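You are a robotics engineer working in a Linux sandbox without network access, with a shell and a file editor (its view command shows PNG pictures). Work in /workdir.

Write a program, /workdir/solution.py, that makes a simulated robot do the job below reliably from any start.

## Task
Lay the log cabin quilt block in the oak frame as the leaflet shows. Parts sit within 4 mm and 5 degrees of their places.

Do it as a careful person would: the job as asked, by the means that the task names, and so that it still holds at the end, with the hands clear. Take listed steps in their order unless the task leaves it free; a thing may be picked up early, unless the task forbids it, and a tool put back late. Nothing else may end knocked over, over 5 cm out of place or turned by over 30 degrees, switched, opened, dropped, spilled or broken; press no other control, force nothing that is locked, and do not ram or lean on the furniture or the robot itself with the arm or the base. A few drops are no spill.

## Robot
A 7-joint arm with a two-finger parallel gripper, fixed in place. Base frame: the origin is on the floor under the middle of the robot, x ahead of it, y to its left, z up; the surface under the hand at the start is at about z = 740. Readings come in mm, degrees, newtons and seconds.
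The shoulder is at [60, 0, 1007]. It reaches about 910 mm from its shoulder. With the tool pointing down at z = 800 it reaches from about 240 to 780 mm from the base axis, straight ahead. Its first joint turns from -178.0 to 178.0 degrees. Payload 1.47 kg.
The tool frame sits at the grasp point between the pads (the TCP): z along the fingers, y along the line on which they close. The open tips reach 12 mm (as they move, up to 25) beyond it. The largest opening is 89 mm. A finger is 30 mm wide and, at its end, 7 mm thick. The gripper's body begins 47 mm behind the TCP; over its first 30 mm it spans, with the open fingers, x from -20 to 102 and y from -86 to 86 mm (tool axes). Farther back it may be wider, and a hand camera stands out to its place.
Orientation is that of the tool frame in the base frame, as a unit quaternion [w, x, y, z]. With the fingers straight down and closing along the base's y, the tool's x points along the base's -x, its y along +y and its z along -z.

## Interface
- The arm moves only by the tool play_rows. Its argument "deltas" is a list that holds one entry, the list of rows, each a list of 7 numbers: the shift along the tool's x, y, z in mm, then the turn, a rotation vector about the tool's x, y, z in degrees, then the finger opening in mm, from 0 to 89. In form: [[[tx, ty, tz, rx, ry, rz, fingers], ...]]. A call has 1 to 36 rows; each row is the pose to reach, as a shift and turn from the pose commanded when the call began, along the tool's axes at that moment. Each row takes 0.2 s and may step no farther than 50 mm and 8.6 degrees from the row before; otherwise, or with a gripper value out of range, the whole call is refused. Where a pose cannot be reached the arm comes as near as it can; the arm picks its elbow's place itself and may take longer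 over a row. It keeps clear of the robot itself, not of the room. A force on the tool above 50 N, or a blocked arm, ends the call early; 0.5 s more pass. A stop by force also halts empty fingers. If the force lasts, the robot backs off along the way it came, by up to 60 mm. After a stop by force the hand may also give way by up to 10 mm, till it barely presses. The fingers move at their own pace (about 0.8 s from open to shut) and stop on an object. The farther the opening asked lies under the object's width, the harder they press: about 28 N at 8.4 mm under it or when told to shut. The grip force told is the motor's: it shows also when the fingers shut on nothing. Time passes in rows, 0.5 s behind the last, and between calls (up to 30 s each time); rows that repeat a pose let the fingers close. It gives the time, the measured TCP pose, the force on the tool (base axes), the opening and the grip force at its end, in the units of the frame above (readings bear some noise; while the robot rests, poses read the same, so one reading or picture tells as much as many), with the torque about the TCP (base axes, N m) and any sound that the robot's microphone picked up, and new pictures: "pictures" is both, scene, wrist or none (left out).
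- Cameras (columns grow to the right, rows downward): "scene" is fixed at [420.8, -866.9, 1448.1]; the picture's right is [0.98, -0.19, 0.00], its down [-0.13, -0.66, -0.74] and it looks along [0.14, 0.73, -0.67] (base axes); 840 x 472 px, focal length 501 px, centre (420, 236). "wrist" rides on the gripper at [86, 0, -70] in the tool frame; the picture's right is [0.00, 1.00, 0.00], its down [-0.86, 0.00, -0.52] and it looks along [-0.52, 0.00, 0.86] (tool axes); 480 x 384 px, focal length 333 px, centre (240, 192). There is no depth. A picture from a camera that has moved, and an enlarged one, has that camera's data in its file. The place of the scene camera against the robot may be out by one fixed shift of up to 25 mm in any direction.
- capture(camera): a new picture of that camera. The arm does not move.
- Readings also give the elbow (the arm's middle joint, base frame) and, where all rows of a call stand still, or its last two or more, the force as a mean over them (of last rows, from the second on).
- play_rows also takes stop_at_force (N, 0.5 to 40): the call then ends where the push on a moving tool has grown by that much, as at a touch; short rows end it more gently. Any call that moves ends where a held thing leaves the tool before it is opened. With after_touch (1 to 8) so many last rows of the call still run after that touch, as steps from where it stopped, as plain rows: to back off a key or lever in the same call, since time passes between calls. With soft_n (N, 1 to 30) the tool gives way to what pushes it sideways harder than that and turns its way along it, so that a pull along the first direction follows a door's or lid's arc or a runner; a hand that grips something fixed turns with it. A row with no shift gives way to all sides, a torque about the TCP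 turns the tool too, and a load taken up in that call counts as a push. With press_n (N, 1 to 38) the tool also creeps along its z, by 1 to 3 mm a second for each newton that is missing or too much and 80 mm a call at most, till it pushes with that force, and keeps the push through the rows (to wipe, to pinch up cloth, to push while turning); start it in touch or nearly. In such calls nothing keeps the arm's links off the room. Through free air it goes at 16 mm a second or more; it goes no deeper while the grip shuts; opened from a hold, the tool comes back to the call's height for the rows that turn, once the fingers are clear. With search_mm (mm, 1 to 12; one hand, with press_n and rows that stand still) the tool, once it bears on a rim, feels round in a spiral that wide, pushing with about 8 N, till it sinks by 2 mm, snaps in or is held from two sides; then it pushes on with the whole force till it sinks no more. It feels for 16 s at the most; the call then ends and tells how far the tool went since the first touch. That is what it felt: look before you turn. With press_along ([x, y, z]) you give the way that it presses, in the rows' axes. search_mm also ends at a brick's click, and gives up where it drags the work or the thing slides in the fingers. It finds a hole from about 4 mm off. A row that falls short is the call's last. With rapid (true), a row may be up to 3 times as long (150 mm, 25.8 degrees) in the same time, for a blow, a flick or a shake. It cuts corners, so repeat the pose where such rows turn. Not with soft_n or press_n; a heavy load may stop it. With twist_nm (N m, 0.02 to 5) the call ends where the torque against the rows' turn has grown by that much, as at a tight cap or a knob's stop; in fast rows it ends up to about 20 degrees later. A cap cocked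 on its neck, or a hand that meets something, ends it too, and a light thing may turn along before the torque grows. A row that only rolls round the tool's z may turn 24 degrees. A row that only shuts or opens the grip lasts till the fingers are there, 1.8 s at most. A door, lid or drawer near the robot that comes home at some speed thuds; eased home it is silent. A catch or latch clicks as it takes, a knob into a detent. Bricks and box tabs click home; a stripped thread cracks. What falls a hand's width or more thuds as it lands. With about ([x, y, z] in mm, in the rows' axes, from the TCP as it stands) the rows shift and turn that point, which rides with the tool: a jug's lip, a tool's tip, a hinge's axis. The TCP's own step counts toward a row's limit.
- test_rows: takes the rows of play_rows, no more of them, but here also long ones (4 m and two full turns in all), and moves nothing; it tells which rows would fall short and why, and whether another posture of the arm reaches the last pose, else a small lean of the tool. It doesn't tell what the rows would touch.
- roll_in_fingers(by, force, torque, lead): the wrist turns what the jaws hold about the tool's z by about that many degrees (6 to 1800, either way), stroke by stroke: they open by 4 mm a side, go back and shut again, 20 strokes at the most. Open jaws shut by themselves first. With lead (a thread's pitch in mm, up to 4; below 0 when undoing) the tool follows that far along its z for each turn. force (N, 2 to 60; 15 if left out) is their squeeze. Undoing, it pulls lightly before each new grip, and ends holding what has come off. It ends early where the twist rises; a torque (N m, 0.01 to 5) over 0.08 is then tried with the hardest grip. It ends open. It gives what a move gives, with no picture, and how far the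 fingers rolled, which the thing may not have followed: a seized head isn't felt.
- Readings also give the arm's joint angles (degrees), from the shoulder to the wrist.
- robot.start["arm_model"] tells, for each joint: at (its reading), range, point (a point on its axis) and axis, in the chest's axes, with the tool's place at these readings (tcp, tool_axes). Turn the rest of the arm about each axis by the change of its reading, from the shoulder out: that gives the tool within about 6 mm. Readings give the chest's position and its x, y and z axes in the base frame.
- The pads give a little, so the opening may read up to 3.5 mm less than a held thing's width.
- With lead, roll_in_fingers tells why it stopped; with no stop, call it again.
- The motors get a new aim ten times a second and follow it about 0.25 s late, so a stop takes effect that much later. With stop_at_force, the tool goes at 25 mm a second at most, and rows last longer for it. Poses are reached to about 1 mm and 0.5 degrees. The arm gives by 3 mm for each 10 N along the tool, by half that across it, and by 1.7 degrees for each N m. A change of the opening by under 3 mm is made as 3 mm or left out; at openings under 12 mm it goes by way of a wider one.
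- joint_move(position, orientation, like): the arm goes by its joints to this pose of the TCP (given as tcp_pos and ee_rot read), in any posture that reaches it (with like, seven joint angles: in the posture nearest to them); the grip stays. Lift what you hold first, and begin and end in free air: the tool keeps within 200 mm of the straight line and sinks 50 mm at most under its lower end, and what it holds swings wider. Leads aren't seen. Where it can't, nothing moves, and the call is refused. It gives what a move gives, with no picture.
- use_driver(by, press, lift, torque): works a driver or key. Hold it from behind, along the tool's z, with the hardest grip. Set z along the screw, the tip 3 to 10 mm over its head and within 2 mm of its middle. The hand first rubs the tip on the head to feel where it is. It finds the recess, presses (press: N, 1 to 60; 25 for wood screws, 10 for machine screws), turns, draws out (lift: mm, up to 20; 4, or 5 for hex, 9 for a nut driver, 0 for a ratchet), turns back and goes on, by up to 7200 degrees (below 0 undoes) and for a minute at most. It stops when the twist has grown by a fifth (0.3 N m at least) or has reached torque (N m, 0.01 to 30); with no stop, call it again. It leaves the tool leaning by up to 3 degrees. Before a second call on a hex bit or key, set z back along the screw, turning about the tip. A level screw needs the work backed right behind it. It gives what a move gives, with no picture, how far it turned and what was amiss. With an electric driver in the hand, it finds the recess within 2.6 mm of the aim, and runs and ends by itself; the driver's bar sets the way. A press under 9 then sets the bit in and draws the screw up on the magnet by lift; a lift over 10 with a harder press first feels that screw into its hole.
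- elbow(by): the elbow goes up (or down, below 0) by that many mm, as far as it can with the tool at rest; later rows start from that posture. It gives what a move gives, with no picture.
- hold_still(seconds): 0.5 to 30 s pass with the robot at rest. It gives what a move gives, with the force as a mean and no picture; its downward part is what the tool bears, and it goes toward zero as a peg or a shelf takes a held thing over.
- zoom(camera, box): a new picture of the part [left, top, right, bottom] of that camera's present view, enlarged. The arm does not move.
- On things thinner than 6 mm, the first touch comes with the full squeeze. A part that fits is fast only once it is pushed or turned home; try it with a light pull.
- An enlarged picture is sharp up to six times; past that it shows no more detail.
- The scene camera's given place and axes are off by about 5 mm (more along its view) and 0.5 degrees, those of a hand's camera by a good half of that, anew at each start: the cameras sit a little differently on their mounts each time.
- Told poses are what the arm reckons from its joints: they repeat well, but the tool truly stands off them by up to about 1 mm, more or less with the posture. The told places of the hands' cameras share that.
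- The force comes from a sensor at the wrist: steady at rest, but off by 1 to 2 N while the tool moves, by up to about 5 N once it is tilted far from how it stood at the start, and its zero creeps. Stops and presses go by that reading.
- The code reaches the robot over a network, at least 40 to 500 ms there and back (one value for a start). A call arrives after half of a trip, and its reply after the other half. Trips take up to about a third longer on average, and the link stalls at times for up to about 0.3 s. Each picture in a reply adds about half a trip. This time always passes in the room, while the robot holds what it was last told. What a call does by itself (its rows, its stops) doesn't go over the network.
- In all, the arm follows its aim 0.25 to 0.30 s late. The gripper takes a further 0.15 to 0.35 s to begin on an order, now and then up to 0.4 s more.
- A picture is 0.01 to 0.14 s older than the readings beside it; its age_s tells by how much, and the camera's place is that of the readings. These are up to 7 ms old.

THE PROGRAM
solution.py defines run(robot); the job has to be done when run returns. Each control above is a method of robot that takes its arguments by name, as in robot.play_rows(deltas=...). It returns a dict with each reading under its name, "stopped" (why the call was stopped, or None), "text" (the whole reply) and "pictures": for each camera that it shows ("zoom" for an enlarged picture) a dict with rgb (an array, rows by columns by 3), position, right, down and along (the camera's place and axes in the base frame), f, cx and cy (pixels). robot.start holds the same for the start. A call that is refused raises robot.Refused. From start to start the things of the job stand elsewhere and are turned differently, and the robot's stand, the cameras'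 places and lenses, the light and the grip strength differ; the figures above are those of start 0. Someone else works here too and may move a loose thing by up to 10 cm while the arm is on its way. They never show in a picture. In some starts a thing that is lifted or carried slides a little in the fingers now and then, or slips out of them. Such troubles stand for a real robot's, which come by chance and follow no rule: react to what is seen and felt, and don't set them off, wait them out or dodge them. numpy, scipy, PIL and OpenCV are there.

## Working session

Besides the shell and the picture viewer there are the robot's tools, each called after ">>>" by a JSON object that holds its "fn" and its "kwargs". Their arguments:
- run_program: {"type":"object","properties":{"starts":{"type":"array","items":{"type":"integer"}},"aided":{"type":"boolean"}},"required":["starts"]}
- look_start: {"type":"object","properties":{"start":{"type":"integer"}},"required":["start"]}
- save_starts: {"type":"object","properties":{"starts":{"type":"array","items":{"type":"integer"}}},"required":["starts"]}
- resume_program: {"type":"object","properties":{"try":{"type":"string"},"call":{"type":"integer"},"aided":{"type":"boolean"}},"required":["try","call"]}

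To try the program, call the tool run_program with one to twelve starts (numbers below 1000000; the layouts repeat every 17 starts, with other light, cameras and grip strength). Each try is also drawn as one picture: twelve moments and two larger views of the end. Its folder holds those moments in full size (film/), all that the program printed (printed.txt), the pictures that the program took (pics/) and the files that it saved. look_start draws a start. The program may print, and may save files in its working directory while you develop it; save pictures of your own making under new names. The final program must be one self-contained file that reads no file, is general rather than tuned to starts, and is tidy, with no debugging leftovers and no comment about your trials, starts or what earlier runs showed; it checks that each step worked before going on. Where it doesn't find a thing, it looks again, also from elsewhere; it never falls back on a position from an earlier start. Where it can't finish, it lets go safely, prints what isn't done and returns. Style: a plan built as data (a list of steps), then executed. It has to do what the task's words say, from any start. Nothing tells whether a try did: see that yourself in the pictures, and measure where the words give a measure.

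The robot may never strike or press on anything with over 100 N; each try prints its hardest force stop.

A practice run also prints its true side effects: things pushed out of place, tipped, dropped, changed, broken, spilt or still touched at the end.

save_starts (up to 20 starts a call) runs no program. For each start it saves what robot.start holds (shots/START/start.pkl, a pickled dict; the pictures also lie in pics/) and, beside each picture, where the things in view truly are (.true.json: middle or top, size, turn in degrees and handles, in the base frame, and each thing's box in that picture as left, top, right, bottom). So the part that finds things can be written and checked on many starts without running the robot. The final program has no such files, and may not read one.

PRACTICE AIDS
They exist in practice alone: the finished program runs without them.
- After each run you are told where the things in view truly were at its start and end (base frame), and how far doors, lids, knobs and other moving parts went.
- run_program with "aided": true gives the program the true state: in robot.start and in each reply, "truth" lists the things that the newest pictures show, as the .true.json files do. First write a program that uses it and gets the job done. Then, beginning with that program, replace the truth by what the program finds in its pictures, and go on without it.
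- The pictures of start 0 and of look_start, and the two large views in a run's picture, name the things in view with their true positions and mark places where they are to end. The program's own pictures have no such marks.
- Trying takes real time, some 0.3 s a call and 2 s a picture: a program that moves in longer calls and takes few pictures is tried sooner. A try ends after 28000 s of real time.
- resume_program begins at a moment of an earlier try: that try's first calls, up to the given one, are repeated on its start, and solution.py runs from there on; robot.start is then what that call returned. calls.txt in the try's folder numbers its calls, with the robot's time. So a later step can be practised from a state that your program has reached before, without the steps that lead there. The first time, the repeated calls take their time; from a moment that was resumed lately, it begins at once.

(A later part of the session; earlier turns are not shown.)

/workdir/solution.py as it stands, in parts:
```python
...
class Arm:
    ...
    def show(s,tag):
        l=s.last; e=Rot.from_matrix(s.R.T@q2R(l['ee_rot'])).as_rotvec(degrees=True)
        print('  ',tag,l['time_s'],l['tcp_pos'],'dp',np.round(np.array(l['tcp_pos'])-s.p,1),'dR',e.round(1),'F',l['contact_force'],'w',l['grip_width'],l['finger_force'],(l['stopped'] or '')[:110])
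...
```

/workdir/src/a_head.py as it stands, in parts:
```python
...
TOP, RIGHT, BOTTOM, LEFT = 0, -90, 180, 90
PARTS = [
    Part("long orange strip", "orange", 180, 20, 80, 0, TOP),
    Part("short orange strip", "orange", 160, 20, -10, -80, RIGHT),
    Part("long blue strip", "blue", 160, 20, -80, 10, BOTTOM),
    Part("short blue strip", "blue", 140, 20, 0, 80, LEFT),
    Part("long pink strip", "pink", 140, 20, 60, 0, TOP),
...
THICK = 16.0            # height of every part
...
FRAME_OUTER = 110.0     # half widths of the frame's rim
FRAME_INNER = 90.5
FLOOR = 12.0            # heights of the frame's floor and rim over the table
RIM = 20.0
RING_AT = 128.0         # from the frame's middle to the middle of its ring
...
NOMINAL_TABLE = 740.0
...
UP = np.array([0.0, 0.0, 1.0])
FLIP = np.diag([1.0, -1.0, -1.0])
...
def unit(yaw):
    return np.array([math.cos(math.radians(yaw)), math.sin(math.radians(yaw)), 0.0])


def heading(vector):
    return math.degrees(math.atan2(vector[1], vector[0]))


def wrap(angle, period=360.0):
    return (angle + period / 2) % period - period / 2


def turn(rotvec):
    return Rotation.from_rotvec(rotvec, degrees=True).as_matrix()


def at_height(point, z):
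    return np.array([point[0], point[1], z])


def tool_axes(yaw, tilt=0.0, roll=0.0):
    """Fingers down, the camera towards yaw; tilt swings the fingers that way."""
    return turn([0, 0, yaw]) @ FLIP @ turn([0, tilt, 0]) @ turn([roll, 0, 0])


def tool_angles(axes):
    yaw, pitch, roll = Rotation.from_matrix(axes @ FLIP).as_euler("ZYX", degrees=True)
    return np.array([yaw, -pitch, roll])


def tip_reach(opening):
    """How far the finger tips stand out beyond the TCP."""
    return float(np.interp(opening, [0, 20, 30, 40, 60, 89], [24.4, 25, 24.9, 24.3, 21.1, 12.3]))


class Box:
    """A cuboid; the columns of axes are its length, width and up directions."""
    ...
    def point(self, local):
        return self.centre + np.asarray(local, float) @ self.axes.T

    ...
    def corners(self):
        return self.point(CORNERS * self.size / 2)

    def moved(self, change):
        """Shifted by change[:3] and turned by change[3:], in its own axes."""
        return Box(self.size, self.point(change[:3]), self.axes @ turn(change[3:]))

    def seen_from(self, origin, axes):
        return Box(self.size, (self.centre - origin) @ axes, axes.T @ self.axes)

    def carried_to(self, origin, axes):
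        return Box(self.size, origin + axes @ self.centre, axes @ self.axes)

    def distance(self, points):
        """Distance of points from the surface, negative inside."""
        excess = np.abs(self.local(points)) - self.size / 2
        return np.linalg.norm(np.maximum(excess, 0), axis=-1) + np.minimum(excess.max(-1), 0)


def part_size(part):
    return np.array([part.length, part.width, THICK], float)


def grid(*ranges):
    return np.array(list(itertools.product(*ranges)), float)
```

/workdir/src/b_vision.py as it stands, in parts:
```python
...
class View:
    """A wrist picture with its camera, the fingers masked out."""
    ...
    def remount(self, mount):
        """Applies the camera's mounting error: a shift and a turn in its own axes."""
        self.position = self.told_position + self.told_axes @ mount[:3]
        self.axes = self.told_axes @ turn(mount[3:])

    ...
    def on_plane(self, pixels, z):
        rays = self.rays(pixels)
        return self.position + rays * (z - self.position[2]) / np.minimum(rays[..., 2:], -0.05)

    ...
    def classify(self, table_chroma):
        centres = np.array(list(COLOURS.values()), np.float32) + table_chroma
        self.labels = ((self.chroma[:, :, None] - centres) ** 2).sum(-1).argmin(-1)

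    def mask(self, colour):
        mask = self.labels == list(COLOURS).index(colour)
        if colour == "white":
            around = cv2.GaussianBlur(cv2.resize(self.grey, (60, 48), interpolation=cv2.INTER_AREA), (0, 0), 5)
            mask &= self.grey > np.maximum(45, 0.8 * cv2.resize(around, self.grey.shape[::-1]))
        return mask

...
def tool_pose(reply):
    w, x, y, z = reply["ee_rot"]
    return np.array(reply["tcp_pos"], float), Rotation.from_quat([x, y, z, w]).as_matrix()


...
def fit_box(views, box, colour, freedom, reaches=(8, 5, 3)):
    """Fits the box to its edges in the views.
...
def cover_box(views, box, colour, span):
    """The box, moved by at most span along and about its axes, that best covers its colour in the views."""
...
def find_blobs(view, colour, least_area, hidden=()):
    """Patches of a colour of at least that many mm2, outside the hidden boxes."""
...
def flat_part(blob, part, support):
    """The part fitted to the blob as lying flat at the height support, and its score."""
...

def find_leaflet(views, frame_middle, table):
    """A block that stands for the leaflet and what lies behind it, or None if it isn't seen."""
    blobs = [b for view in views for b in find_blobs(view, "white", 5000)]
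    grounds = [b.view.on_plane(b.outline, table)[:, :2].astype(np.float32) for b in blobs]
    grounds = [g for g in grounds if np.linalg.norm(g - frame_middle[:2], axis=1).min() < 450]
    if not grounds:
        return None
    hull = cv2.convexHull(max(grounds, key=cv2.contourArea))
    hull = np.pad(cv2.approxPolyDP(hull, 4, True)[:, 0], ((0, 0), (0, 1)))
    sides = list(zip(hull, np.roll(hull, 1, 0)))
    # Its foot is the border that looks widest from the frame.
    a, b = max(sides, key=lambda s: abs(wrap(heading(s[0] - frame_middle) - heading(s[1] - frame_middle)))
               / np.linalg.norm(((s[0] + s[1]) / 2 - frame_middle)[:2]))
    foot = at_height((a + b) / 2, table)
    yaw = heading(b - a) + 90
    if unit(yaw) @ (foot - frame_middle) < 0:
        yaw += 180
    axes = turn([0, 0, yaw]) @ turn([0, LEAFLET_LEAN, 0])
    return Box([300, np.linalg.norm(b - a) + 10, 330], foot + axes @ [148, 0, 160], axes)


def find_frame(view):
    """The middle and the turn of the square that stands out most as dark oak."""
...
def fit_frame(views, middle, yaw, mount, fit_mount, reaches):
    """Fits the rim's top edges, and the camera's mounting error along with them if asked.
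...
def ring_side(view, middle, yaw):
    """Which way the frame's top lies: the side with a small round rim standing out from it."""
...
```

```bash
cd /workdir && cat > src/c_arm.py <<'E'
# ---------------------------------------------------------------- moving

SHOULDER = np.array([60.0, 0.0, 1007.0])
ARM_SPAN = 648.8        # shoulder to wrist, stretched
WRIST_OFFSET = 76.0
WRIST_TO_TCP = 247.0
OPEN = 89.0
TIP_THICK = 6.3         # a finger's thickness over its last 8 mm
CAMERA = np.array([86.0, 0.0, -70.0])
CAMERA_TILT = 31.0      # with this tilt of the tool the camera looks straight down

# A stretch of a move; what is None stays as it is.  step is in mm a row.
Leg = namedtuple("Leg", "position axes grip step", defaults=(None, None, None, 40.0))
PAUSE = Leg()


class Setback(Exception):
    """An attempt failed; it can be made again after a new look."""


class Stuck(Exception):
    """The job cannot go on."""


def outward(point):
    return heading(point - SHOULDER)


def spare_reach(position, axes):
    to_shoulder = SHOULDER - (position - WRIST_TO_TCP * axes[:, 2])
    along = to_shoulder @ axes[:, 2]
    across = math.sqrt(max(to_shoulder @ to_shoulder - along ** 2, 0))
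    return ARM_SPAN - math.hypot(across - WRIST_OFFSET, along)


def hand_points(opening):
    """Points on the outside of the fingers and of the hand, in the tool's axes."""
    half, tip = opening / 2, tip_reach(opening)
    across, body = np.linspace(-15, 15, 5), max(55, half + 42)
    one_side = np.vstack([
        grid(across, half + np.array([0, TIP_THICK]), [tip]),
        grid(across, half + np.array([0, 13]), [tip - 8, tip - 20]),
        grid((-18, 18), [half + 28], [tip - 42]),
        grid((-20, 30), (20, body), (-47, -77)),
        grid((70, 102), (0, 25, 50), (-47, -77)),
        grid((-50, 20, 110), (0, 60), (-110, -160)),
    ])
    return np.vstack([one_side, one_side * [1, -1, 1]])


def between(start, end, share):
    """The pose that share of the way from start to end; the hand turns by way of straight ahead."""
    a, b = tool_angles(start[1]), tool_angles(end[1])
    return start[0] + share * (end[0] - start[0]), tool_axes(*(a + share * (b - a)))


class Arm:
    """Moves to poses in the base frame and keeps the last readings."""

    def __init__(self, robot):
        self.robot = robot
        self.grip = OPEN
        self.note(robot.start)

    def note(self, reply):
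        self.reply = reply
        self.tcp, self.axes = tool_pose(reply)
        self.width = reply["grip_width"]
        self.force = np.array(reply["contact_force"], float)
        self.stopped = reply.get("stopped")

    def move(self, *legs, picture=False, **options):
        """Runs the legs in a row.  Gives True if they ran to their end."""
        pose, grip, poses = (self.tcp, self.axes), self.grip, []
        for leg in legs + (PAUSE,) * picture:
            goal = (pose[0] if leg.position is None else leg.position, pose[1] if leg.axes is None else leg.axes)
            grip = grip if leg.grip is None else leg.grip
            swing = np.linalg.norm(tool_angles(goal[1]) - tool_angles(pose[1]))
            count = max(1, math.ceil(np.linalg.norm(goal[0] - pose[0]) / leg.step),
                        math.ceil(swing / min(7.0, leg.step)))
            poses += [(*between(pose, goal, k / count), grip) for k in range(1, count + 1)]
            pose = goal
        while poses:
            rows = []
            while poses and len(rows) < 36 and not (rows and np.linalg.norm(rows[-1][3:6]) > 160):
                position, axes, self.grip = poses.pop(0)
                rotation = Rotation.from_matrix(self.axes.T @ axes).as_rotvec(degrees=True)
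                rows.append([float(v) for v in (*(position - self.tcp) @ self.axes, *rotation, self.grip)])
            wanted = "wrist" if picture and not poses else "none"
            self.note(self.robot.play_rows(deltas=[rows], pictures=wanted, **options))
            if self.stopped:
                return False
        return True

    def feel(self, *legs, force):
        """Runs the legs till something is touched.  Gives True if it was."""
        return not self.move(*legs, stop_at_force=force)

    def swing_to(self, position, axes):
        """A move by the joints, into the usual posture with the elbow up."""
        x, y, z, w = Rotation.from_matrix(axes).as_quat()
        base = outward(position)
        self.note(self.robot.joint_move(
            position=[float(v) for v in position], orientation=[float(v) for v in (w, x, y, z)],
            like=[base, -10, 0, 110, 0, 90, float(base - tool_angles(axes)[0])]))

    def pose_for(self, held, box):
        """The tool pose that brings a part, held thus in the tool's axes, to box."""
        axes = box.axes @ held.axes.T
        return box.centre - axes @ held.centre, axes


E
cat > src/d_job.py <<'E'
# ---------------------------------------------------------------- the job

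GRIP_DEPTH = 12.0       # how far the tips go down the sides of a strip
LAST_GRIP_DEPTH = 7.5   # the last part has no room for fingers beside it
IN_VIEW = 68.0          # a held strip's end shows in the picture up to this far from the TCP
STAND_OFF = 19.5        # strips are set down this far from their wall, for the fingers
SHORT_OF_WALL = 3.5

Grip = namedtuple("Grip", "cost position axes opening direct")


class Job:
    def __init__(self, robot):
        self.arm = Arm(robot)
        self.mount = np.zeros(6)
        self.table_chroma = None
        self.table = NOMINAL_TABLE
        self.table_outline = None
        self.middle = None          # of the frame, at the height of its floor
        self.yaw = None             # of the frame's top
        self.leaflet = None
        self.loose = {}             # part: where it was last seen
        self.laid = []
        self.held = None            # the part in the fingers, as a box in the tool's axes
        self.pushed_to = None       # where the fingers last felt the inner face of a laid strip

    # ------------------------------------------------------------ the room

    def place(self, part):
        along = self.yaw + part.side + 90
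        along = min((wrap(along), wrap(along + 180)), key=lambda a: abs(wrap(a - outward(self.middle))))
        centre = self.middle + part.x * unit(self.yaw) + part.y * unit(self.yaw + 90) + THICK / 2 * UP
        return Box.flat(part_size(part), centre, along)

    def wall_height(self, direction):
        """Over the floor, of the wall of the free space that lies in this direction."""
        lined = any(abs(wrap(self.yaw + p.side - direction)) < 45 for p in self.laid)
        return THICK if lined else RIM - FLOOR

    def frame_boxes(self):
        foot, width = at_height(self.middle, self.table), FRAME_OUTER - FRAME_INNER
        boxes = [Box.flat([2 * FRAME_OUTER, 2 * FRAME_OUTER, FLOOR], foot + FLOOR / 2 * UP, self.yaw),
                 Box.flat([36, 30, RIM], foot + RING_AT * unit(self.yaw) + RIM / 2 * UP, self.yaw)]
        for side in self.yaw + np.array([TOP, RIGHT, BOTTOM, LEFT]):
            rim = foot + (FRAME_INNER + width / 2) * unit(side) + RIM / 2 * UP
            boxes.append(Box.flat([width, 2 * FRAME_OUTER, RIM], rim, side))
            for end in (-1, 1):
                block = foot + 118 * unit(side) + end * 98 * unit(side + 90) + 7 * UP
                boxes.append(Box.flat([16, 58, 14], block, side))
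        return boxes

    def obstacles(self, but=None):
        boxes = [box for part, box in self.loose.items() if part != but]
        boxes += [self.place(p) for p in self.laid if p != but] + self.frame_boxes()
        return boxes + [self.leaflet] * (self.leaflet is not None)

    def room_by_leaflet(self, position, axes, opening=OPEN):
        if self.leaflet is None:
            return np.inf
        points = hand_points(opening)
        if self.held is not None:
            points = np.vstack([points, self.held.corners()])
        return self.leaflet.distance(position + points @ axes.T).min()

    def route(self, position, axes, opening):
        """Legs to the pose that keep off the leaflet and off the arm's own base."""
        start, goal = (self.arm.tcp, self.arm.axes), (position, axes)
        wanted = min(20, self.room_by_leaflet(*start, opening) - 1, self.room_by_leaflet(*goal, opening) - 1)
        height = max(start[0][2], position[2])
        for back in (0, 50, 100, 160):
            stops = [start] + [(at_height(p - back * unit(outward(p)), height), a) for p, a in (start, goal)] + [goal]
            if all(self.room_by_leaflet(*between(a, b, share), opening) >= wanted
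                   for a, b in zip(stops, stops[1:]) for share in np.linspace(0, 1, 12)):
                break
        return [Leg(*stop, step=30 if self.held else 42) for stop in stops[1:]]

    def travel(self, position, axes, grip=None, picture=False):
        """Goes to the pose at the greater of the two heights."""
        opening = self.arm.width if self.held else OPEN
        legs = self.route(position, axes, opening)
        legs[1:] = [leg._replace(grip=grip) for leg in legs[1:]]
        done = self.arm.move(*legs, picture=picture)
        self.check_hold()
        if not done:
            raise Setback(f"the arm did not get there ({self.arm.stopped})")
        return self.view() if picture else None

    def check_hold(self):
        if self.held is not None and abs(self.arm.width - self.held.size[1]) > 3.5:
            if self.arm.width < 8:
                self.held = None
            raise Setback("the part is not in the fingers as it should be")

    # ------------------------------------------------------------ looking

    def view(self):
        if "wrist" not in (self.arm.reply.get("pictures") or {}):
            self.arm.move(picture=True)
        view = View(self.arm.reply, self.mount)
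        if self.table_chroma is not None:
            view.classify(self.table_chroma)
        return view

    def look(self, target, distance, yaw=None, slant=0.0):
        """A view of the target from that far above it, or from slant degrees further out."""
        axes = tool_axes(outward(target) if yaw is None else yaw, CAMERA_TILT - slant)
        sight = axes @ unit(90 + CAMERA_TILT)[[0, 2, 1]]
        position = target - distance * sight - axes @ CAMERA
        for _ in range(40):
            if spare_reach(position, axes) > 10 and self.room_by_leaflet(position, axes) > 20:
                break
            position = position - 10 * unit(outward(position))
        return self.travel(position, axes, OPEN, picture=True)

    def survey_spots(self, wide=False):
        spots = [(665, -100), (665, -390), (665, 200)]
        if wide:
            spots = [(x, y) for x, ys in ((480, (380, 130, -130, -380, -600)), (760, (-560, -280, 0, 280))) for y in ys]
        return [np.array([x, y, self.table]) for x, y in spots]

    def sightings(self, view, colour):
        """What lies about in this colour: (blob, part or None, box, score) for each patch."""
        hidden = [self.place(p) for p in self.laid] + [self.leaflet] * (self.leaflet is not None)
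        hidden = [Box(b.size + 3, b.centre, b.axes) for b in hidden]
        found = []
        for blob in find_blobs(view, colour, 250, hidden):
            fits = [(*flat_part(blob, p, self.table), p) for p in PARTS if p.colour == colour and p not in self.laid]
            if fits:
                box, score, part = max(fits, key=lambda fit: fit[1])
                found.append((blob, part if score > 0.3 else None, box, score))
        return found

    def update(self, views):
        """Notes the loose parts that the views show lying flat on the table; gives their scores."""
        best = {}
        for view, colour in itertools.product(views, {p.colour for p in PARTS if p not in self.laid}):
            for _, part, box, score in self.sightings(view, colour):
                if part is not None and score > best.get(part, 0):
                    best[part], self.loose[part] = score, box
        return best

    def survey(self, wide=False):
        views = [self.look(spot, 490, 0 if not wide else None) for spot in self.survey_spots(wide)]
        self.leaflet = find_leaflet(views, self.middle, self.table) or self.leaflet
        return views, self.update(views)

    # ------------------------------------------------------------ getting ready

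    def find_things(self):
        """Finds the frame, the leaflet and the parts, and learns how the camera sits."""
        first = self.survey_spots()[0]
        self.arm.swing_to(first + [-35, 0, 390], tool_axes(0, CAMERA_TILT))
        views = []
        for wide in (False, True):
            views += [self.look(spot, 490, 0 if not wide else None) for spot in self.survey_spots(wide)]
            self.table_chroma = np.median(np.concatenate([v.chroma[v.clear] for v in views[:3]]), 0)
            for view in views:
                view.classify(self.table_chroma)
            (_, middle, yaw), view = max(((find_frame(v), v) for v in views), key=lambda f: f[0][0])
            middle, yaw, _, share = fit_frame([view], middle, yaw, self.mount, False, (6, 3))
            if share > 0.7:
                break
        else:
            raise Stuck("the frame was not found")
        self.middle, self.yaw = middle - (RIM - FLOOR) * UP, yaw
        self.leaflet = find_leaflet(views, self.middle, self.table)
        self.measure_frame(view)
        for view in views:
            view.remount(self.mount)
        self.leaflet = find_leaflet(views, self.middle, self.table)
        self.table_outline = table_outline(views, self.table)
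        self.update(views)

    def measure_frame(self, overview):
        arm, ahead = self.arm, outward(self.middle)
        ahead += wrap(self.yaw - ahead, 90)
        close = [self.travel(self.middle + 10 * unit(yaw) + 178 * UP, tool_axes(yaw, 8), picture=True)
                 for yaw in ahead + np.array([90, 0, -90])]
        above = self.look(self.middle, 290, ahead)
        self.travel(self.middle + 55 * UP, tool_axes(ahead), grip=0)
        if not arm.feel(Leg(self.middle, step=2), force=3):
            raise Stuck("the frame's floor was not felt")
        self.middle[2] = arm.tcp[2] - tip_reach(0)
        self.table = self.middle[2] - FLOOR
        arm.move(Leg(arm.tcp + 60 * UP, step=20))
        rim = self.middle + (RIM - FLOOR) * UP
        rim, yaw, self.mount, share = fit_frame([overview, above] + close, rim, self.yaw, self.mount, True,
                                                (12, 7, 4, 2.5, 2))
        self.middle = at_height(rim, self.middle[2])
        self.yaw, margin = ring_side(above, rim, yaw)
        if share < 0.7 or margin < 1.3:
            raise Stuck("the frame could not be measured")

    # ------------------------------------------------------------ picking up

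    def locate(self, part):
        """Where the part lies now."""
        for search in ("where last seen", "all over", "further afield"):
            if search != "where last seen":
                views, seen = self.survey(wide=search == "further afield")
                hints = [box.centre for view in views for _, match, box, score in self.sightings(view, part.colour)
                         if match in (part, None)]
            else:
                hints = [self.loose[part].centre] if part in self.loose else []
            tried = []
            while hints:
                hint = hints.pop(0)
                if any(np.linalg.norm(hint - t) < 40 for t in tried) or len(tried) > 5:
                    continue
                tried.append(hint)
                view = self.look(at_height(hint, self.table + THICK), 250)
                if self.update([view]).get(part, 0) > 0.8:
                    return self.loose[part]
                for blob, match, box, _ in self.sightings(view, part.colour):
                    if match in (part, None):
                        found = self.study(part, box.centre)
                        if found is not None:
                            self.loose[part] = found
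                            return found
        raise Stuck(f"the {part.name} was not found")

    def study(self, part, spot):
        """Fits the part, lying in any way near the spot, to views from three sides."""
        spot = at_height(spot, self.table + THICK)
        side = unit(outward(spot) + 90)
        views = [self.look(spot + 60 * k * side, 240, slant=-10 * abs(k) + 10) for k in (-1, 0, 1)]
        blobs = [box for _, match, box, _ in self.sightings(views[1], part.colour) if match in (part, None)]
        if not blobs:
            return None
        rough = min(blobs, key=lambda b: np.linalg.norm(b.centre - spot))
        fits = []
        for roll in (0, 90):
            guess = Box(part_size(part), rough.centre + 12 * UP, rough.axes @ turn([roll, 0, 0]))
            guess = cover_box(views, guess, part.colour, (25, 22, 22, 45, 35, 35))
            fits.append(fit_box(views, guess, part.colour, (3, 3, 3, 10, 4, 4), (6, 4, 3)))
        box, score = max(fits, key=lambda fit: fit[1])
        return upright(box) if score > 0.5 else None

    def choose_grip(self, part, box):
        """The best way to take the part; a direct grip is one that can lay it."""
        length, width, height = box.size
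        near = [b for b in self.obstacles(but=part) if b.distance(box.centre) < length / 2 + 140]
        last = part == PARTS[-1]
        least, most = max(0, length / 2 - IN_VIEW), max(0, length / 2 - 22)
        turns = (0, 90, 180, 270) if abs(length - width) < 1 else (0, 180)
        options = [(tilt and 12 + 0.15 * tilt, quarter, along, tilt, skew, spare)
                   for quarter in turns for along in {least, *np.arange(-length / 2 + 8, length / 2 - 7, 6.0)}
                   for tilt in range(0, 56, 9) for skew in (0, -15, 15, -30, 30) for spare in (14, 8)]
        ranked = []
        for cost, quarter, along, tilt, skew, spare in options:
            direct = not tilt and not skew and least <= along <= max(least, most) and height == THICK
            cost += (0.04 * (along - least) if direct else 12 + 0.04 * abs(along)) + 0.4 * abs(skew) + (14 - spare) / 2
            ranked.append((cost, direct, quarter, along, tilt, skew, spare))
        best = None
        for cost, direct, quarter, along, tilt, skew, spare in sorted(ranked):
            if best is not None and cost >= best.cost:
                break
            local = turn([0, 0, quarter + skew]) @ FLIP @ turn([0, tilt, 0])
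            axes = box.axes @ local
            opening = min(OPEN, (width + 30 * abs(unit(skew)[1])) / unit(skew)[0] + spare)
            tip = tip_reach(width)
            depth = LAST_GRIP_DEPTH if last and direct else height - (THICK - GRIP_DEPTH)
            offset = turn([0, 0, quarter]) @ [along, 0, 0] - local @ [-0.2 * tilt, 0, tip - 6]
            offset[2] = height / 2 - depth - (local @ [-15, 0, tip])[2]
            position = box.point(offset)
            if abs(wrap(tool_angles(axes)[0] - outward(position))) > 105 or spare_reach(position, axes) < 5:
                continue
            points = position + hand_points(opening) @ axes.T
            room = min([b.distance(points).min() + (2 if b.size[2] == FLOOR else -8 * (b is self.leaflet))
                        for b in near] + [points[:, 2].min() - self.table + 2])
            cost += 4 * max(0, 4.5 - room)
            if room > 0.5 and (best is None or cost < best.cost):
                best = Grip(cost, position, axes, opening, direct)
        return best

    def pick(self, part, box):
        """Takes the part and lifts it.  Gives True if it can be laid from this grip."""
        arm = self.arm
        grip = self.choose_grip(part, box)
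        if grip is None:
            raise Stuck(f"there is no way to grip the {part.name}")
        view = self.travel(grip.position + 62 * UP, grip.axes, grip=max(grip.opening, 70), picture=True)
        flat = box.lean < 1 and abs(box.centre[2] - THICK / 2 - self.table) < 1
        seen, score = fit_box([view], box, part.colour, (2, 2, 0, 0, 0, 2) if flat else (2, 2, 1, 2, 1, 2), (6, 4, 3))
        if score < 0.3:
            raise Setback("the part is not where it was")
        position = grip.position + seen.centre - box.centre
        self.loose[part] = seen
        arm.move(Leg(position + 26 * UP, grip.axes, grip.opening, 20), PAUSE, Leg(grip=grip.opening))
        if arm.feel(Leg(position, grip.axes, step=4), force=4) and arm.tcp[2] > position[2] + 2:
            raise Setback("the fingers met something on the way down")
        arm.move(Leg(grip=0), PAUSE)
        if abs(arm.width - seen.size[1]) > 2.5:
            arm.move(Leg(grip=grip.opening))
            raise Setback("the fingers did not close on the part")
        self.held = squared(seen.seen_from(arm.tcp, arm.axes))
        rise = max(self.carry_height() - seen.corners()[:, 2].min(), 20)
        arm.move(Leg(arm.tcp + rise * UP, step=12), picture=True)
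        self.check_hold()
        self.measure_hold(part)
        return grip.direct

    def carry_height(self):
        return self.middle[2] + THICK + 14

    def measure_hold(self, part):
        """Corrects how the part sits in the fingers by the last picture."""
        view, arm = self.view(), self.arm
        expected = self.held.carried_to(arm.tcp, arm.axes)
        box, score = fit_box([view], expected, part.colour, (2, 0.7, 1, 0.3, 1, 0.5), (6, 4, 3))
        if score < 0.75:
            guess = cover_box([view], expected, part.colour, (25, 0, 12, 0, 25, 0))
            box, score = max((box, score), fit_box([view], guess, part.colour, (3, 0.7, 4, 0.3, 4, 0.5), (6, 4, 3)),
                             key=lambda fit: fit[1])
        if score > 0.3:
            self.held = squared(box.seen_from(arm.tcp, arm.axes))
        self.loose[part] = self.held.carried_to(arm.tcp, arm.axes)
        return score

    def carry(self, part, box, picture=True):
        """Brings the held part to the box, which is in free air."""
        self.loose[part] = box
        self.travel(*self.arm.pose_for(self.held, box), picture=picture)
        if picture:
            self.measure_hold(part)

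    # ------------------------------------------------------------ setting aside

    def free_spots(self, part):
        """Clear places on the table, best first, from which the part can be gripped for laying."""
        size, spots = self.held.size, []
        obstacles = self.obstacles(but=part)
        area = grid(np.linspace(-1, 1, 13) * (size[0] / 2 + 8), np.linspace(-1, 1, 5) * (size[1] / 2 + 18), [0])
        for radius, bearing, skew in itertools.product(range(350, 641, 20), range(-60, 61, 4), (0, -35, 35, -70, 70)):
            box = Box.flat(size, at_height(SHOULDER + radius * unit(bearing), self.table + size[2] / 2), bearing + skew)
            cost = np.linalg.norm(box.centre - self.arm.tcp) + np.linalg.norm(box.centre - self.middle) + 2 * abs(skew)
            spots.append((cost, box))
        for _, box in sorted(spots, key=lambda spot: spot[0]):
            points = box.point(area)
            if (all(b.distance(points).min() > 10 for b in obstacles)
                    and all(cv2.pointPolygonTest(self.table_outline, (float(x), float(y)), True) > 5
                            for x, y, _ in box.corners()[::2])):
                yield box

    def set_aside(self, part):
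        """Puts the held part down on a clear bit of the table, to be taken anew."""
        arm, refused = self.arm, []
        for spot in self.free_spots(part):
            if any(np.linalg.norm(spot.centre - c) < 50 for c in refused):
                continue
            position, axes = arm.pose_for(self.held, spot)
            if spare_reach(position, axes) < 10:
                continue
            self.carry(part, spot.moved([0, 0, self.carry_height() - self.table, 0, 0, 0]))
            position, axes = arm.pose_for(self.held, spot)
            if not arm.feel(Leg(position + 9 * UP, axes, step=5), force=3):
                arm.feel(Leg(position - 6 * UP, axes, step=1.5), force=2.5)
            self.check_hold()
            if arm.tcp[2] < position[2] + 9:
                self.loose[part] = spot
                self.let_go(10)
                return
            arm.move(Leg(arm.tcp + 35 * UP, step=12))
            refused.append(spot.centre)
        raise Stuck(f"there is no room to put the {part.name} down")

    def let_go(self, spare, rise=45):
        opening, self.held = self.arm.width + spare, None
        self.arm.move(Leg(grip=opening))
        self.arm.move(Leg(self.arm.tcp + rise * UP, step=12))

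    # ------------------------------------------------------------ laying

    def set_down_place(self, part):
        place = self.place(part)
        if part != PARTS[-1]:
            return Box(place.size, place.centre - STAND_OFF * unit(self.yaw + part.side), place.axes)
        if self.pushed_to is not None:
            wall = place.local(self.pushed_to)[1]
            place = place.moved([0, wall - math.copysign(part.width / 2 + 0.5, wall), 0, 0, 0, 0])
        return place

    def fits_for_laying(self, part):
        """Whether the hold leaves the fingers inside the part's length and clear of the floor."""
        tips = self.held.local(grid((-15, 15), [0], [tip_reach(part.width)]))
        return (np.abs(tips[:, 0]).max() < part.length / 2 - 0.5 and tips[:, 2].min() > 1.5 - THICK / 2
                and tips[:, 2].max() < THICK / 2 - 4 and self.held.centre[0] + part.length / 2 < IN_VIEW + 9)

    def insert(self, part):
        """Lowers the held part into the frame: its front end first, till that touches the wall."""
        arm, spot = self.arm, self.set_down_place(part)
        ahead, half = spot.axes[:, 0], part.length / 2
        front, back = self.wall_height(spot.yaw), self.wall_height(spot.yaw + 180)
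        self.carry(part, spot.moved([-min(10, half / 4), 0, self.carry_height() - self.middle[2], 0, 0, 0]))
        if not self.fits_for_laying(part):
            raise Setback("the part has slid too far in the fingers")

        dip = 4.0 if front < THICK or half < 25 else 5.0
        pitch = math.degrees(math.asin(max(0, (back + 3 + half / 30 - front + dip) / part.length)))
        nose = np.array([half, 0, dip - THICK / 2])
        slanted = spot.axes @ turn([0, pitch, 0])
        wall = spot.point([half + 0.5, 0, front - THICK / 2])

        def pose(point, axes):
            return arm.pose_for(self.held, Box(spot.size, point - axes @ nose, axes))

        entry = wall - SHORT_OF_WALL * ahead
        arm.move(Leg(*pose(entry + (dip + 6) * UP, slanted), step=8), PAUSE)
        self.check_hold()
        if arm.feel(Leg(*pose(entry, slanted), step=2), force=2):
            raise Setback("the part met something over its place")
        if not arm.feel(Leg(arm.tcp + (SHORT_OF_WALL + 4.5) * ahead, step=0.6), force=2):
            raise Setback("the part's end did not find the wall")
        self.check_hold()
        wall = self.held.carried_to(arm.tcp, arm.axes).point(nose)
        level = pose(wall, spot.axes)
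        seat = at_height(level[0], arm.pose_for(self.held, spot)[0][2])
        lowest = seat[2] - 4
        if part == PARTS[-1]:
            tips = (seat + grid((-15, 15), [0], [tip_reach(part.width)]) @ level[1].T)[:, 2].min()
            seat[2] = lowest = seat[2] + self.middle[2] + THICK + 1.5 - tips
        legs = [Leg(*level, step=1.0), Leg(at_height(seat, lowest), level[1], step=1.2)]
        for _ in range(4):
            before = arm.force
            if not arm.feel(*legs, force=2.5) or arm.tcp[2] < seat[2] + 2.5:
                break
            self.check_hold()
            if arm.force[2] - before[2] > 1.5:
                break
            legs = legs[arm.tcp[2] < level[0][2] + 0.5:]
        self.check_hold()
        if arm.tcp[2] > seat[2] + 2.5:
            raise Setback("the part did not go down into its place")
        self.measure_hold(part)
        ends = self.held.carried_to(arm.tcp, arm.axes).point(grid((-half, half), [0], [-THICK / 2]))
        if ends[:, 2].max() > self.middle[2] + (THICK - 2 if part == PARTS[-1] else 6):
            raise Setback("an end of the part stands on a wall")
        self.let_go(8 if part == PARTS[-1] else 5, 22)

    def push_home(self, part, box):
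        """Pushes a strip that lies in the frame against its wall, with the shut finger tips."""
        arm, place, out = self.arm, self.place(part), unit(self.yaw + part.side)
        axes = tool_axes(place.yaw)
        home = at_height(place.centre - (part.width / 2 + TIP_THICK) * out, self.middle[2] + THICK - 6 + tip_reach(0))
        start = home + ((box.centre - place.centre) @ out - 4) * out
        self.travel(start + 14 * UP, axes, grip=0)
        arm.move(Leg(grip=0))
        if arm.feel(Leg(start, axes, step=3), force=3):
            raise Setback("the fingers met something behind the strip")
        if not arm.feel(Leg(home - 4 * out, step=3), force=4):
            arm.feel(Leg(home + 4 * out, step=0.8), force=4)
        self.pushed_to = arm.tcp + TIP_THICK * out
        short = (home - arm.tcp) @ out
        arm.move(Leg(arm.tcp - 2.5 * out), Leg(arm.tcp - 2.5 * out + 25 * UP, step=12))
        if abs(short) > 3:
            raise Setback(f"the strip stopped {short:.0f} mm short of its wall")

    def press_home(self, part):
        """Presses the last part down till it is level with the others."""
        arm, place = self.arm, self.place(part)
        home = place.centre + (THICK / 2 + tip_reach(0)) * UP
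        self.travel(home + 18 * UP, tool_axes(place.yaw), grip=0)
        arm.move(Leg(grip=0))
        arm.feel(Leg(home - 4 * UP, step=1.5), force=5)
        proud = arm.tcp[2] - home[2]
        arm.move(Leg(home + 30 * UP, step=12))
        if abs(proud) > 2:
            raise Setback(f"the part stands {proud:.0f} mm proud")

    def lies_in_place(self, part, views):
        place = self.place(part)
        box, score = fit_box(views, place, part.colour, (1.5, 1.5, 1.5, 1, 1.5, 1.5), (5, 3, 2))
        off = np.linalg.norm(box.corners() - place.corners(), axis=1).max()
        return score > 0.6 and off < 3.8

    def attempt(self, part):
        if self.held is None and not self.pick(part, self.locate(part)):
            self.set_aside(part)
            return False
        self.insert(part)
        self.loose[part] = self.set_down_place(part)
        if part == PARTS[-1]:
            self.press_home(part)
        else:
            self.push_home(part, self.loose[part])
        if not self.lies_in_place(part, [self.look(self.place(part).centre, 220, slant=15)]):
            raise Setback("the part is not seen in its place")
        return True

    def recover(self, part):
        """After a setback: up out of the way, with nothing in the hand."""
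        arm = self.arm
        if self.held is not None and arm.width < 8:
            self.held = None
        clear = self.carry_height() + 32
        arm.move(Leg(at_height(arm.tcp, max(arm.tcp[2], clear)), step=10), picture=self.held is not None)
        if self.held is not None:
            self.measure_hold(part)
            self.set_aside(part)

    def lay(self, part):
        failed = False
        for _ in range(12):
            try:
                if failed:
                    self.recover(part)
                failed = False
                if self.attempt(part):
                    self.laid.append(part)
                    self.loose.pop(part, None)
                    return
            except Setback as setback:
                print(f"{part.name}: {setback}; trying again")
                failed = True
        raise Stuck(f"the {part.name} could not be laid")

    def check_block(self):
        views = [self.look(self.middle + THICK * UP, 280, slant=slant) for slant in (18, 0)]
        wrong = [p.name for p in PARTS if not self.lies_in_place(p, views)]
        if wrong:
            raise Stuck("not seen in place: " + ", ".join(wrong))


def run(robot):
    job = Job(robot)
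    plan = [("find the frame and the parts", job.find_things, ())]
    plan += [(f"lay the {part.name}", job.lay, (part,)) for part in PARTS]
    plan += [("check the block", job.check_block, ())]
    for done, (_, step, arguments) in enumerate(plan):
        try:
            step(*arguments)
        except (Stuck, Setback, robot.Refused) as trouble:
            print(f"Stopped: {trouble}. Not done: " + "; ".join(title for title, _, _ in plan[done:]))
            return
    print("The block is laid.")
E
python3 - <<'E'
s=open('/workdir/src/b_vision.py').read()
s=s.replace('''def find_leaflet(''','''def table_outline(views, table):
    """The outline of as much of the table top as the views show."""
    points = []
    for view in views:
        wood = cv2.erode(view.mask("table").astype(np.uint8), np.ones((15, 15), np.uint8))
        rows, columns = np.nonzero(wood[::4, ::4] & view.clear[::4, ::4])
        points.append(view.on_plane(4 * np.stack([columns, rows], 1), table)[:, :2])
    return cv2.convexHull(np.concatenate(points).astype(np.float32))


def find_leaflet(''')
open('/workdir/src/b_vision.py','w').write(s)
s=open('/workdir/src/a_head.py').read()
s=s.replace('''def part_size(''','''def upright(box):
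    """The same box, with the side axis that points up most as its third."""
    quarter = max(range(0, 360, 90), key=lambda q: (box.axes @ turn([q, 0, 0]))[2, 2])
    return Box(box.size[[0, 2, 1]] if quarter % 180 else box.size, box.centre, box.axes @ turn([quarter, 0, 0]))


def squared(held):
    """A box in the tool's axes as the jaws make it lie: midway between them and along them."""
    length = max((s * held.axes[:, k] for k in (0, 1) for s in (-1, 1)), key=lambda axis: axis[0])
    pitch = math.degrees(math.atan2(length[2], length[0]))
    return Box(held.size, held.centre * [1, 0, 1], FLIP @ turn([0, pitch, 0]))


def part_size(''')
open('/workdir/src/a_head.py','w').write(s)
E
cat > dev/hook.py <<'E'


# ======== development hook
import pickle as _pk, sys as _sys, traceback as _tb, time as _time
_LOG=[]; _EV=[]; _TRUE={}
class _Proxy:
    def __init__(s,r):
        s._r=r; s.Refused=r.Refused; s.start=r.start; s._keep('start',{},r.start)
    def _keep(s,name,kw,r):
        f=_sys._getframe(2); st=[]
        while f:
            if f.f_code.co_name in Job.__dict__: st.append(f.f_code.co_name)
            f=f.f_back
        d={k:v for k,v in r.items() if k not in('arm_model',)}
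        d['pictures']={k:{**p,'rgb':cv2.imencode('.png',np.asarray(p['rgb'],'u1'))[1]} for k,p in (r.get('pictures') or {}).items()}
        d['call']=(name,kw); d['stack']=st[::-1]; _LOG.append(d)
        for t in r.get('truth') or []: _TRUE[t['name']]=t
    def __getattr__(s,name):
        def f(**kw):
            r=getattr(s._r,name)(**kw); s._keep(name,kw,r); return r
        return f
_print=print
def print(*a): _print('[%d t=%.0f]'%(len(_LOG)-1,_LOG[-1].get('time_s',0)),*a)
_run=run
def run(robot):
    try: _run(_Proxy(robot))
    except Exception: _print(_tb.format_exc())
    finally: _pk.dump(_LOG,open('log.pkl','wb'))
E
cat > dev/build.sh <<'E'
#!/bin/bash
cd /workdir; cat src/a_head.py src/b_vision.py src/c_arm.py src/d_job.py > dev/clean.py
if [ "$1" = clean ]; then cp dev/clean.py solution.py; else cat dev/clean.py dev/hook.py $1 > solution.py; fi
python3 -m pyflakes dev/clean.py 2>/dev/null; python3 -c "exec(open('solution.py').read())" && wc -l dev/clean.py
E
chmod +x dev/build.sh; dev/build.sh
python3 - <<'E'
import pickle
L=pickle.load(open('/workdir/runs/005_start0/log.pkl','rb')); print(L[1].keys()); print(L[0]['arm_model'] if 'arm_model' in L[0] else '')
E
```

```text
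1181 dev/clean.py
dict_keys(['tag', 'stopped', 'time_s', 'tcp_pos', 'ee_rot', 'contact_force', 'mean force', 'torque', 'grip_width', 'finger_force', 'joint angles', 'elbow', "joints allow a turn about the tool's z of", 'chest position', 'chest axes', 'truth', 'pictures'])
{'at': [-47.36, 1.04, -0.22, 113.45, 0.0, 65.54, 132.41], 'range': [[-175.0, 175.0], [-116.0, 118.0], [-175.0, 175.0], [-3.0, 181.0], [-175.0, 175.0], [-95.0, 178.0], [-175.0, 175.0]], 'point': [[60.0, 0.0, 0.0], [60.0, 0.0, 0.0], [63.6, -3.9, 293.0], [99.0, -42.6, 292.0], [330.9, -296.5, 220.6], [330.9, -296.5, 220.6], [382.2, -352.5, 123.5]], 'axis': [[0.0, 0.0, 1.0], [0.7356, 0.6774, 0.0], [0.0123, -0.0133, 0.9998], [0.7382, 0.6746, -0.0001], [0.6139, -0.6718, -0.4145], [0.7382, 0.6746, -0.0001], [-0.0004, 0.0003, -1.0]], 'slides': [False, False, False, False, False, False, False], 'tcp': [382.1, -352.5, -26.3], 'tool_axes': [[-1.0, -0.0001, 0.0004], [-0.0001, 1.0, 0.0003], [-0.0004, 0.0003, -1.0]]}
```

```bash
cd /workdir && cat > dev/tg.py <<'E'
import pickle,glob,time
exec(open('dev/clean.py').read())
class R: pass
for fn in sorted(glob.glob('runs/006_start*/log.pkl')):
    L=pickle.load(open(fn,'rb')); r=R(); r.start=L[1]; j=Job(r)
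    V=[View(l,np.zeros(6)) for l in L[1:4]]
    ref=np.median(np.concatenate([v.chroma[v.clear] for v in V[:3]]),0)
    for v in V: v.classify(ref)
    j.middle=np.array([630,-100,752.]); j.yaw=0; j.leaflet=find_leaflet(V,j.middle,740); j.table_outline=table_outline(V,740)
    T={t['name']:t for l in L for t in l['truth']}
    j.loose={p:Box.flat(part_size(p),T[p.name]['centre'],T[p.name]['yaw']) for p in PARTS}
    out=[]; t0=time.time()
    for p in PARTS:
        g=j.choose_grip(p,j.loose[p])
        if g is None: out.append('NONE')
        else:
            s='%.0f'%g.cost
            if not g.direct:
                j.held=squared(j.loose[p].seen_from(g.position,g.axes)); j.arm.tcp=g.position; sp=next(j.free_spots(p),None); j.held=None
                s+='(t%.0f o%.0f>%s)'%(tool_angles(g.axes)[1],g.opening,None if sp is None else '%.0f,%.0f,%.0f'%(*sp.centre[:2],sp.yaw))
            out.append(s)
        j.laid.append(p); del j.loose[p]
    print(fn[9:16],round(time.time()-t0,1),*out)
E
python3 dev/tg.py
```

```text
start1/ 0.5 0 0 0 0 27(t18 o34>581,-277,7) 0 44(t54 o54>599,-286,7) 0 0 29(t27 o34>684,88,8) 0 0 0 0 0
start10 0.3 0 0 0 0 14(t-0 o34>577,-323,-32) 0 14(t-0 o34>594,-334,-32) 0 28(t27 o34>684,88,8) 0 12(t-0 o34>616,-296,-28) 0 0 0 0
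start13 0.3 0 0 0 0 28(t18 o34>616,-296,7) 0 14(t-0 o34>616,-296,-28) 0 0 30(t36 o34>684,88,8) 26(t9 o34>616,-296,-28) 0 0 0 0
start15 0.4 0 4 0 0 30(t27 o34>581,-277,7) 0 28(t18 o34>594,-334,-32) 0 0 29(t27 o34>684,88,8) 13(t-0 o34>616,-296,-28) 0 0 0 0
start16 0.3 0 0 13 0 14(t-0 o34>509,-281,3) 0 14(t-0 o34>594,-334,-32) 0 0 28(t18 o34>684,88,8) 0 0 0 0 0
start2/ 0.3 0 0 0 0 29(t18 o34>526,-291,3) 0 26(t9 o34>594,-334,-32) 0 0 0 0 0 0 0 0
start3/ 0.4 13(t-0 o34>500,94,12) 0 0 0 27(t18 o34>577,-323,-32) 0 26(t9 o34>616,-296,-28) 0 0 0 26(t9 o34>616,-296,-28) 0 0 0 0
start4/ 0.4 0 0 0 0 35(t36 o43>616,-296,7) 0 14(t-0 o34>616,-296,-28) 0 0 27(t18 o34>684,88,8) 25(t9 o34>616,-296,-28) 0 0 0 0
start6/ 0.3 0 0 0 0 21(t-0 o28>616,-296,7) 0 29(t18 o34>616,-296,-28) 0 0 13(t-0 o34>684,88,8) 25(t9 o34>616,-296,-28) 0 0 0 0
start7/ 0.4 0 0 0 0 29(t18 o34>599,-286,7) 3 27(t18 o34>616,-296,-28) 0 0 41(t45 o37>684,88,8) 13(t-0 o34>616,-296,-28) 0 3 0 0
start8/ 0.4 0 0 0 2 43(t45 o54>599,-286,7) 0 14(t-0 o34>616,-296,-28) 0 0 0 27(t9 o34>616,-296,-28) 0 12(t-0 o34>616,-296,-28) 0 0
start9/ 0.4 0 0 0 0 37(t45 o43>599,-286,7) 0 28(t18 o34>616,-296,-28) 0 0 27(t18 o34>684,88,8) 13(t-0 o34>616,-296,-28) 0 0 0 0
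```

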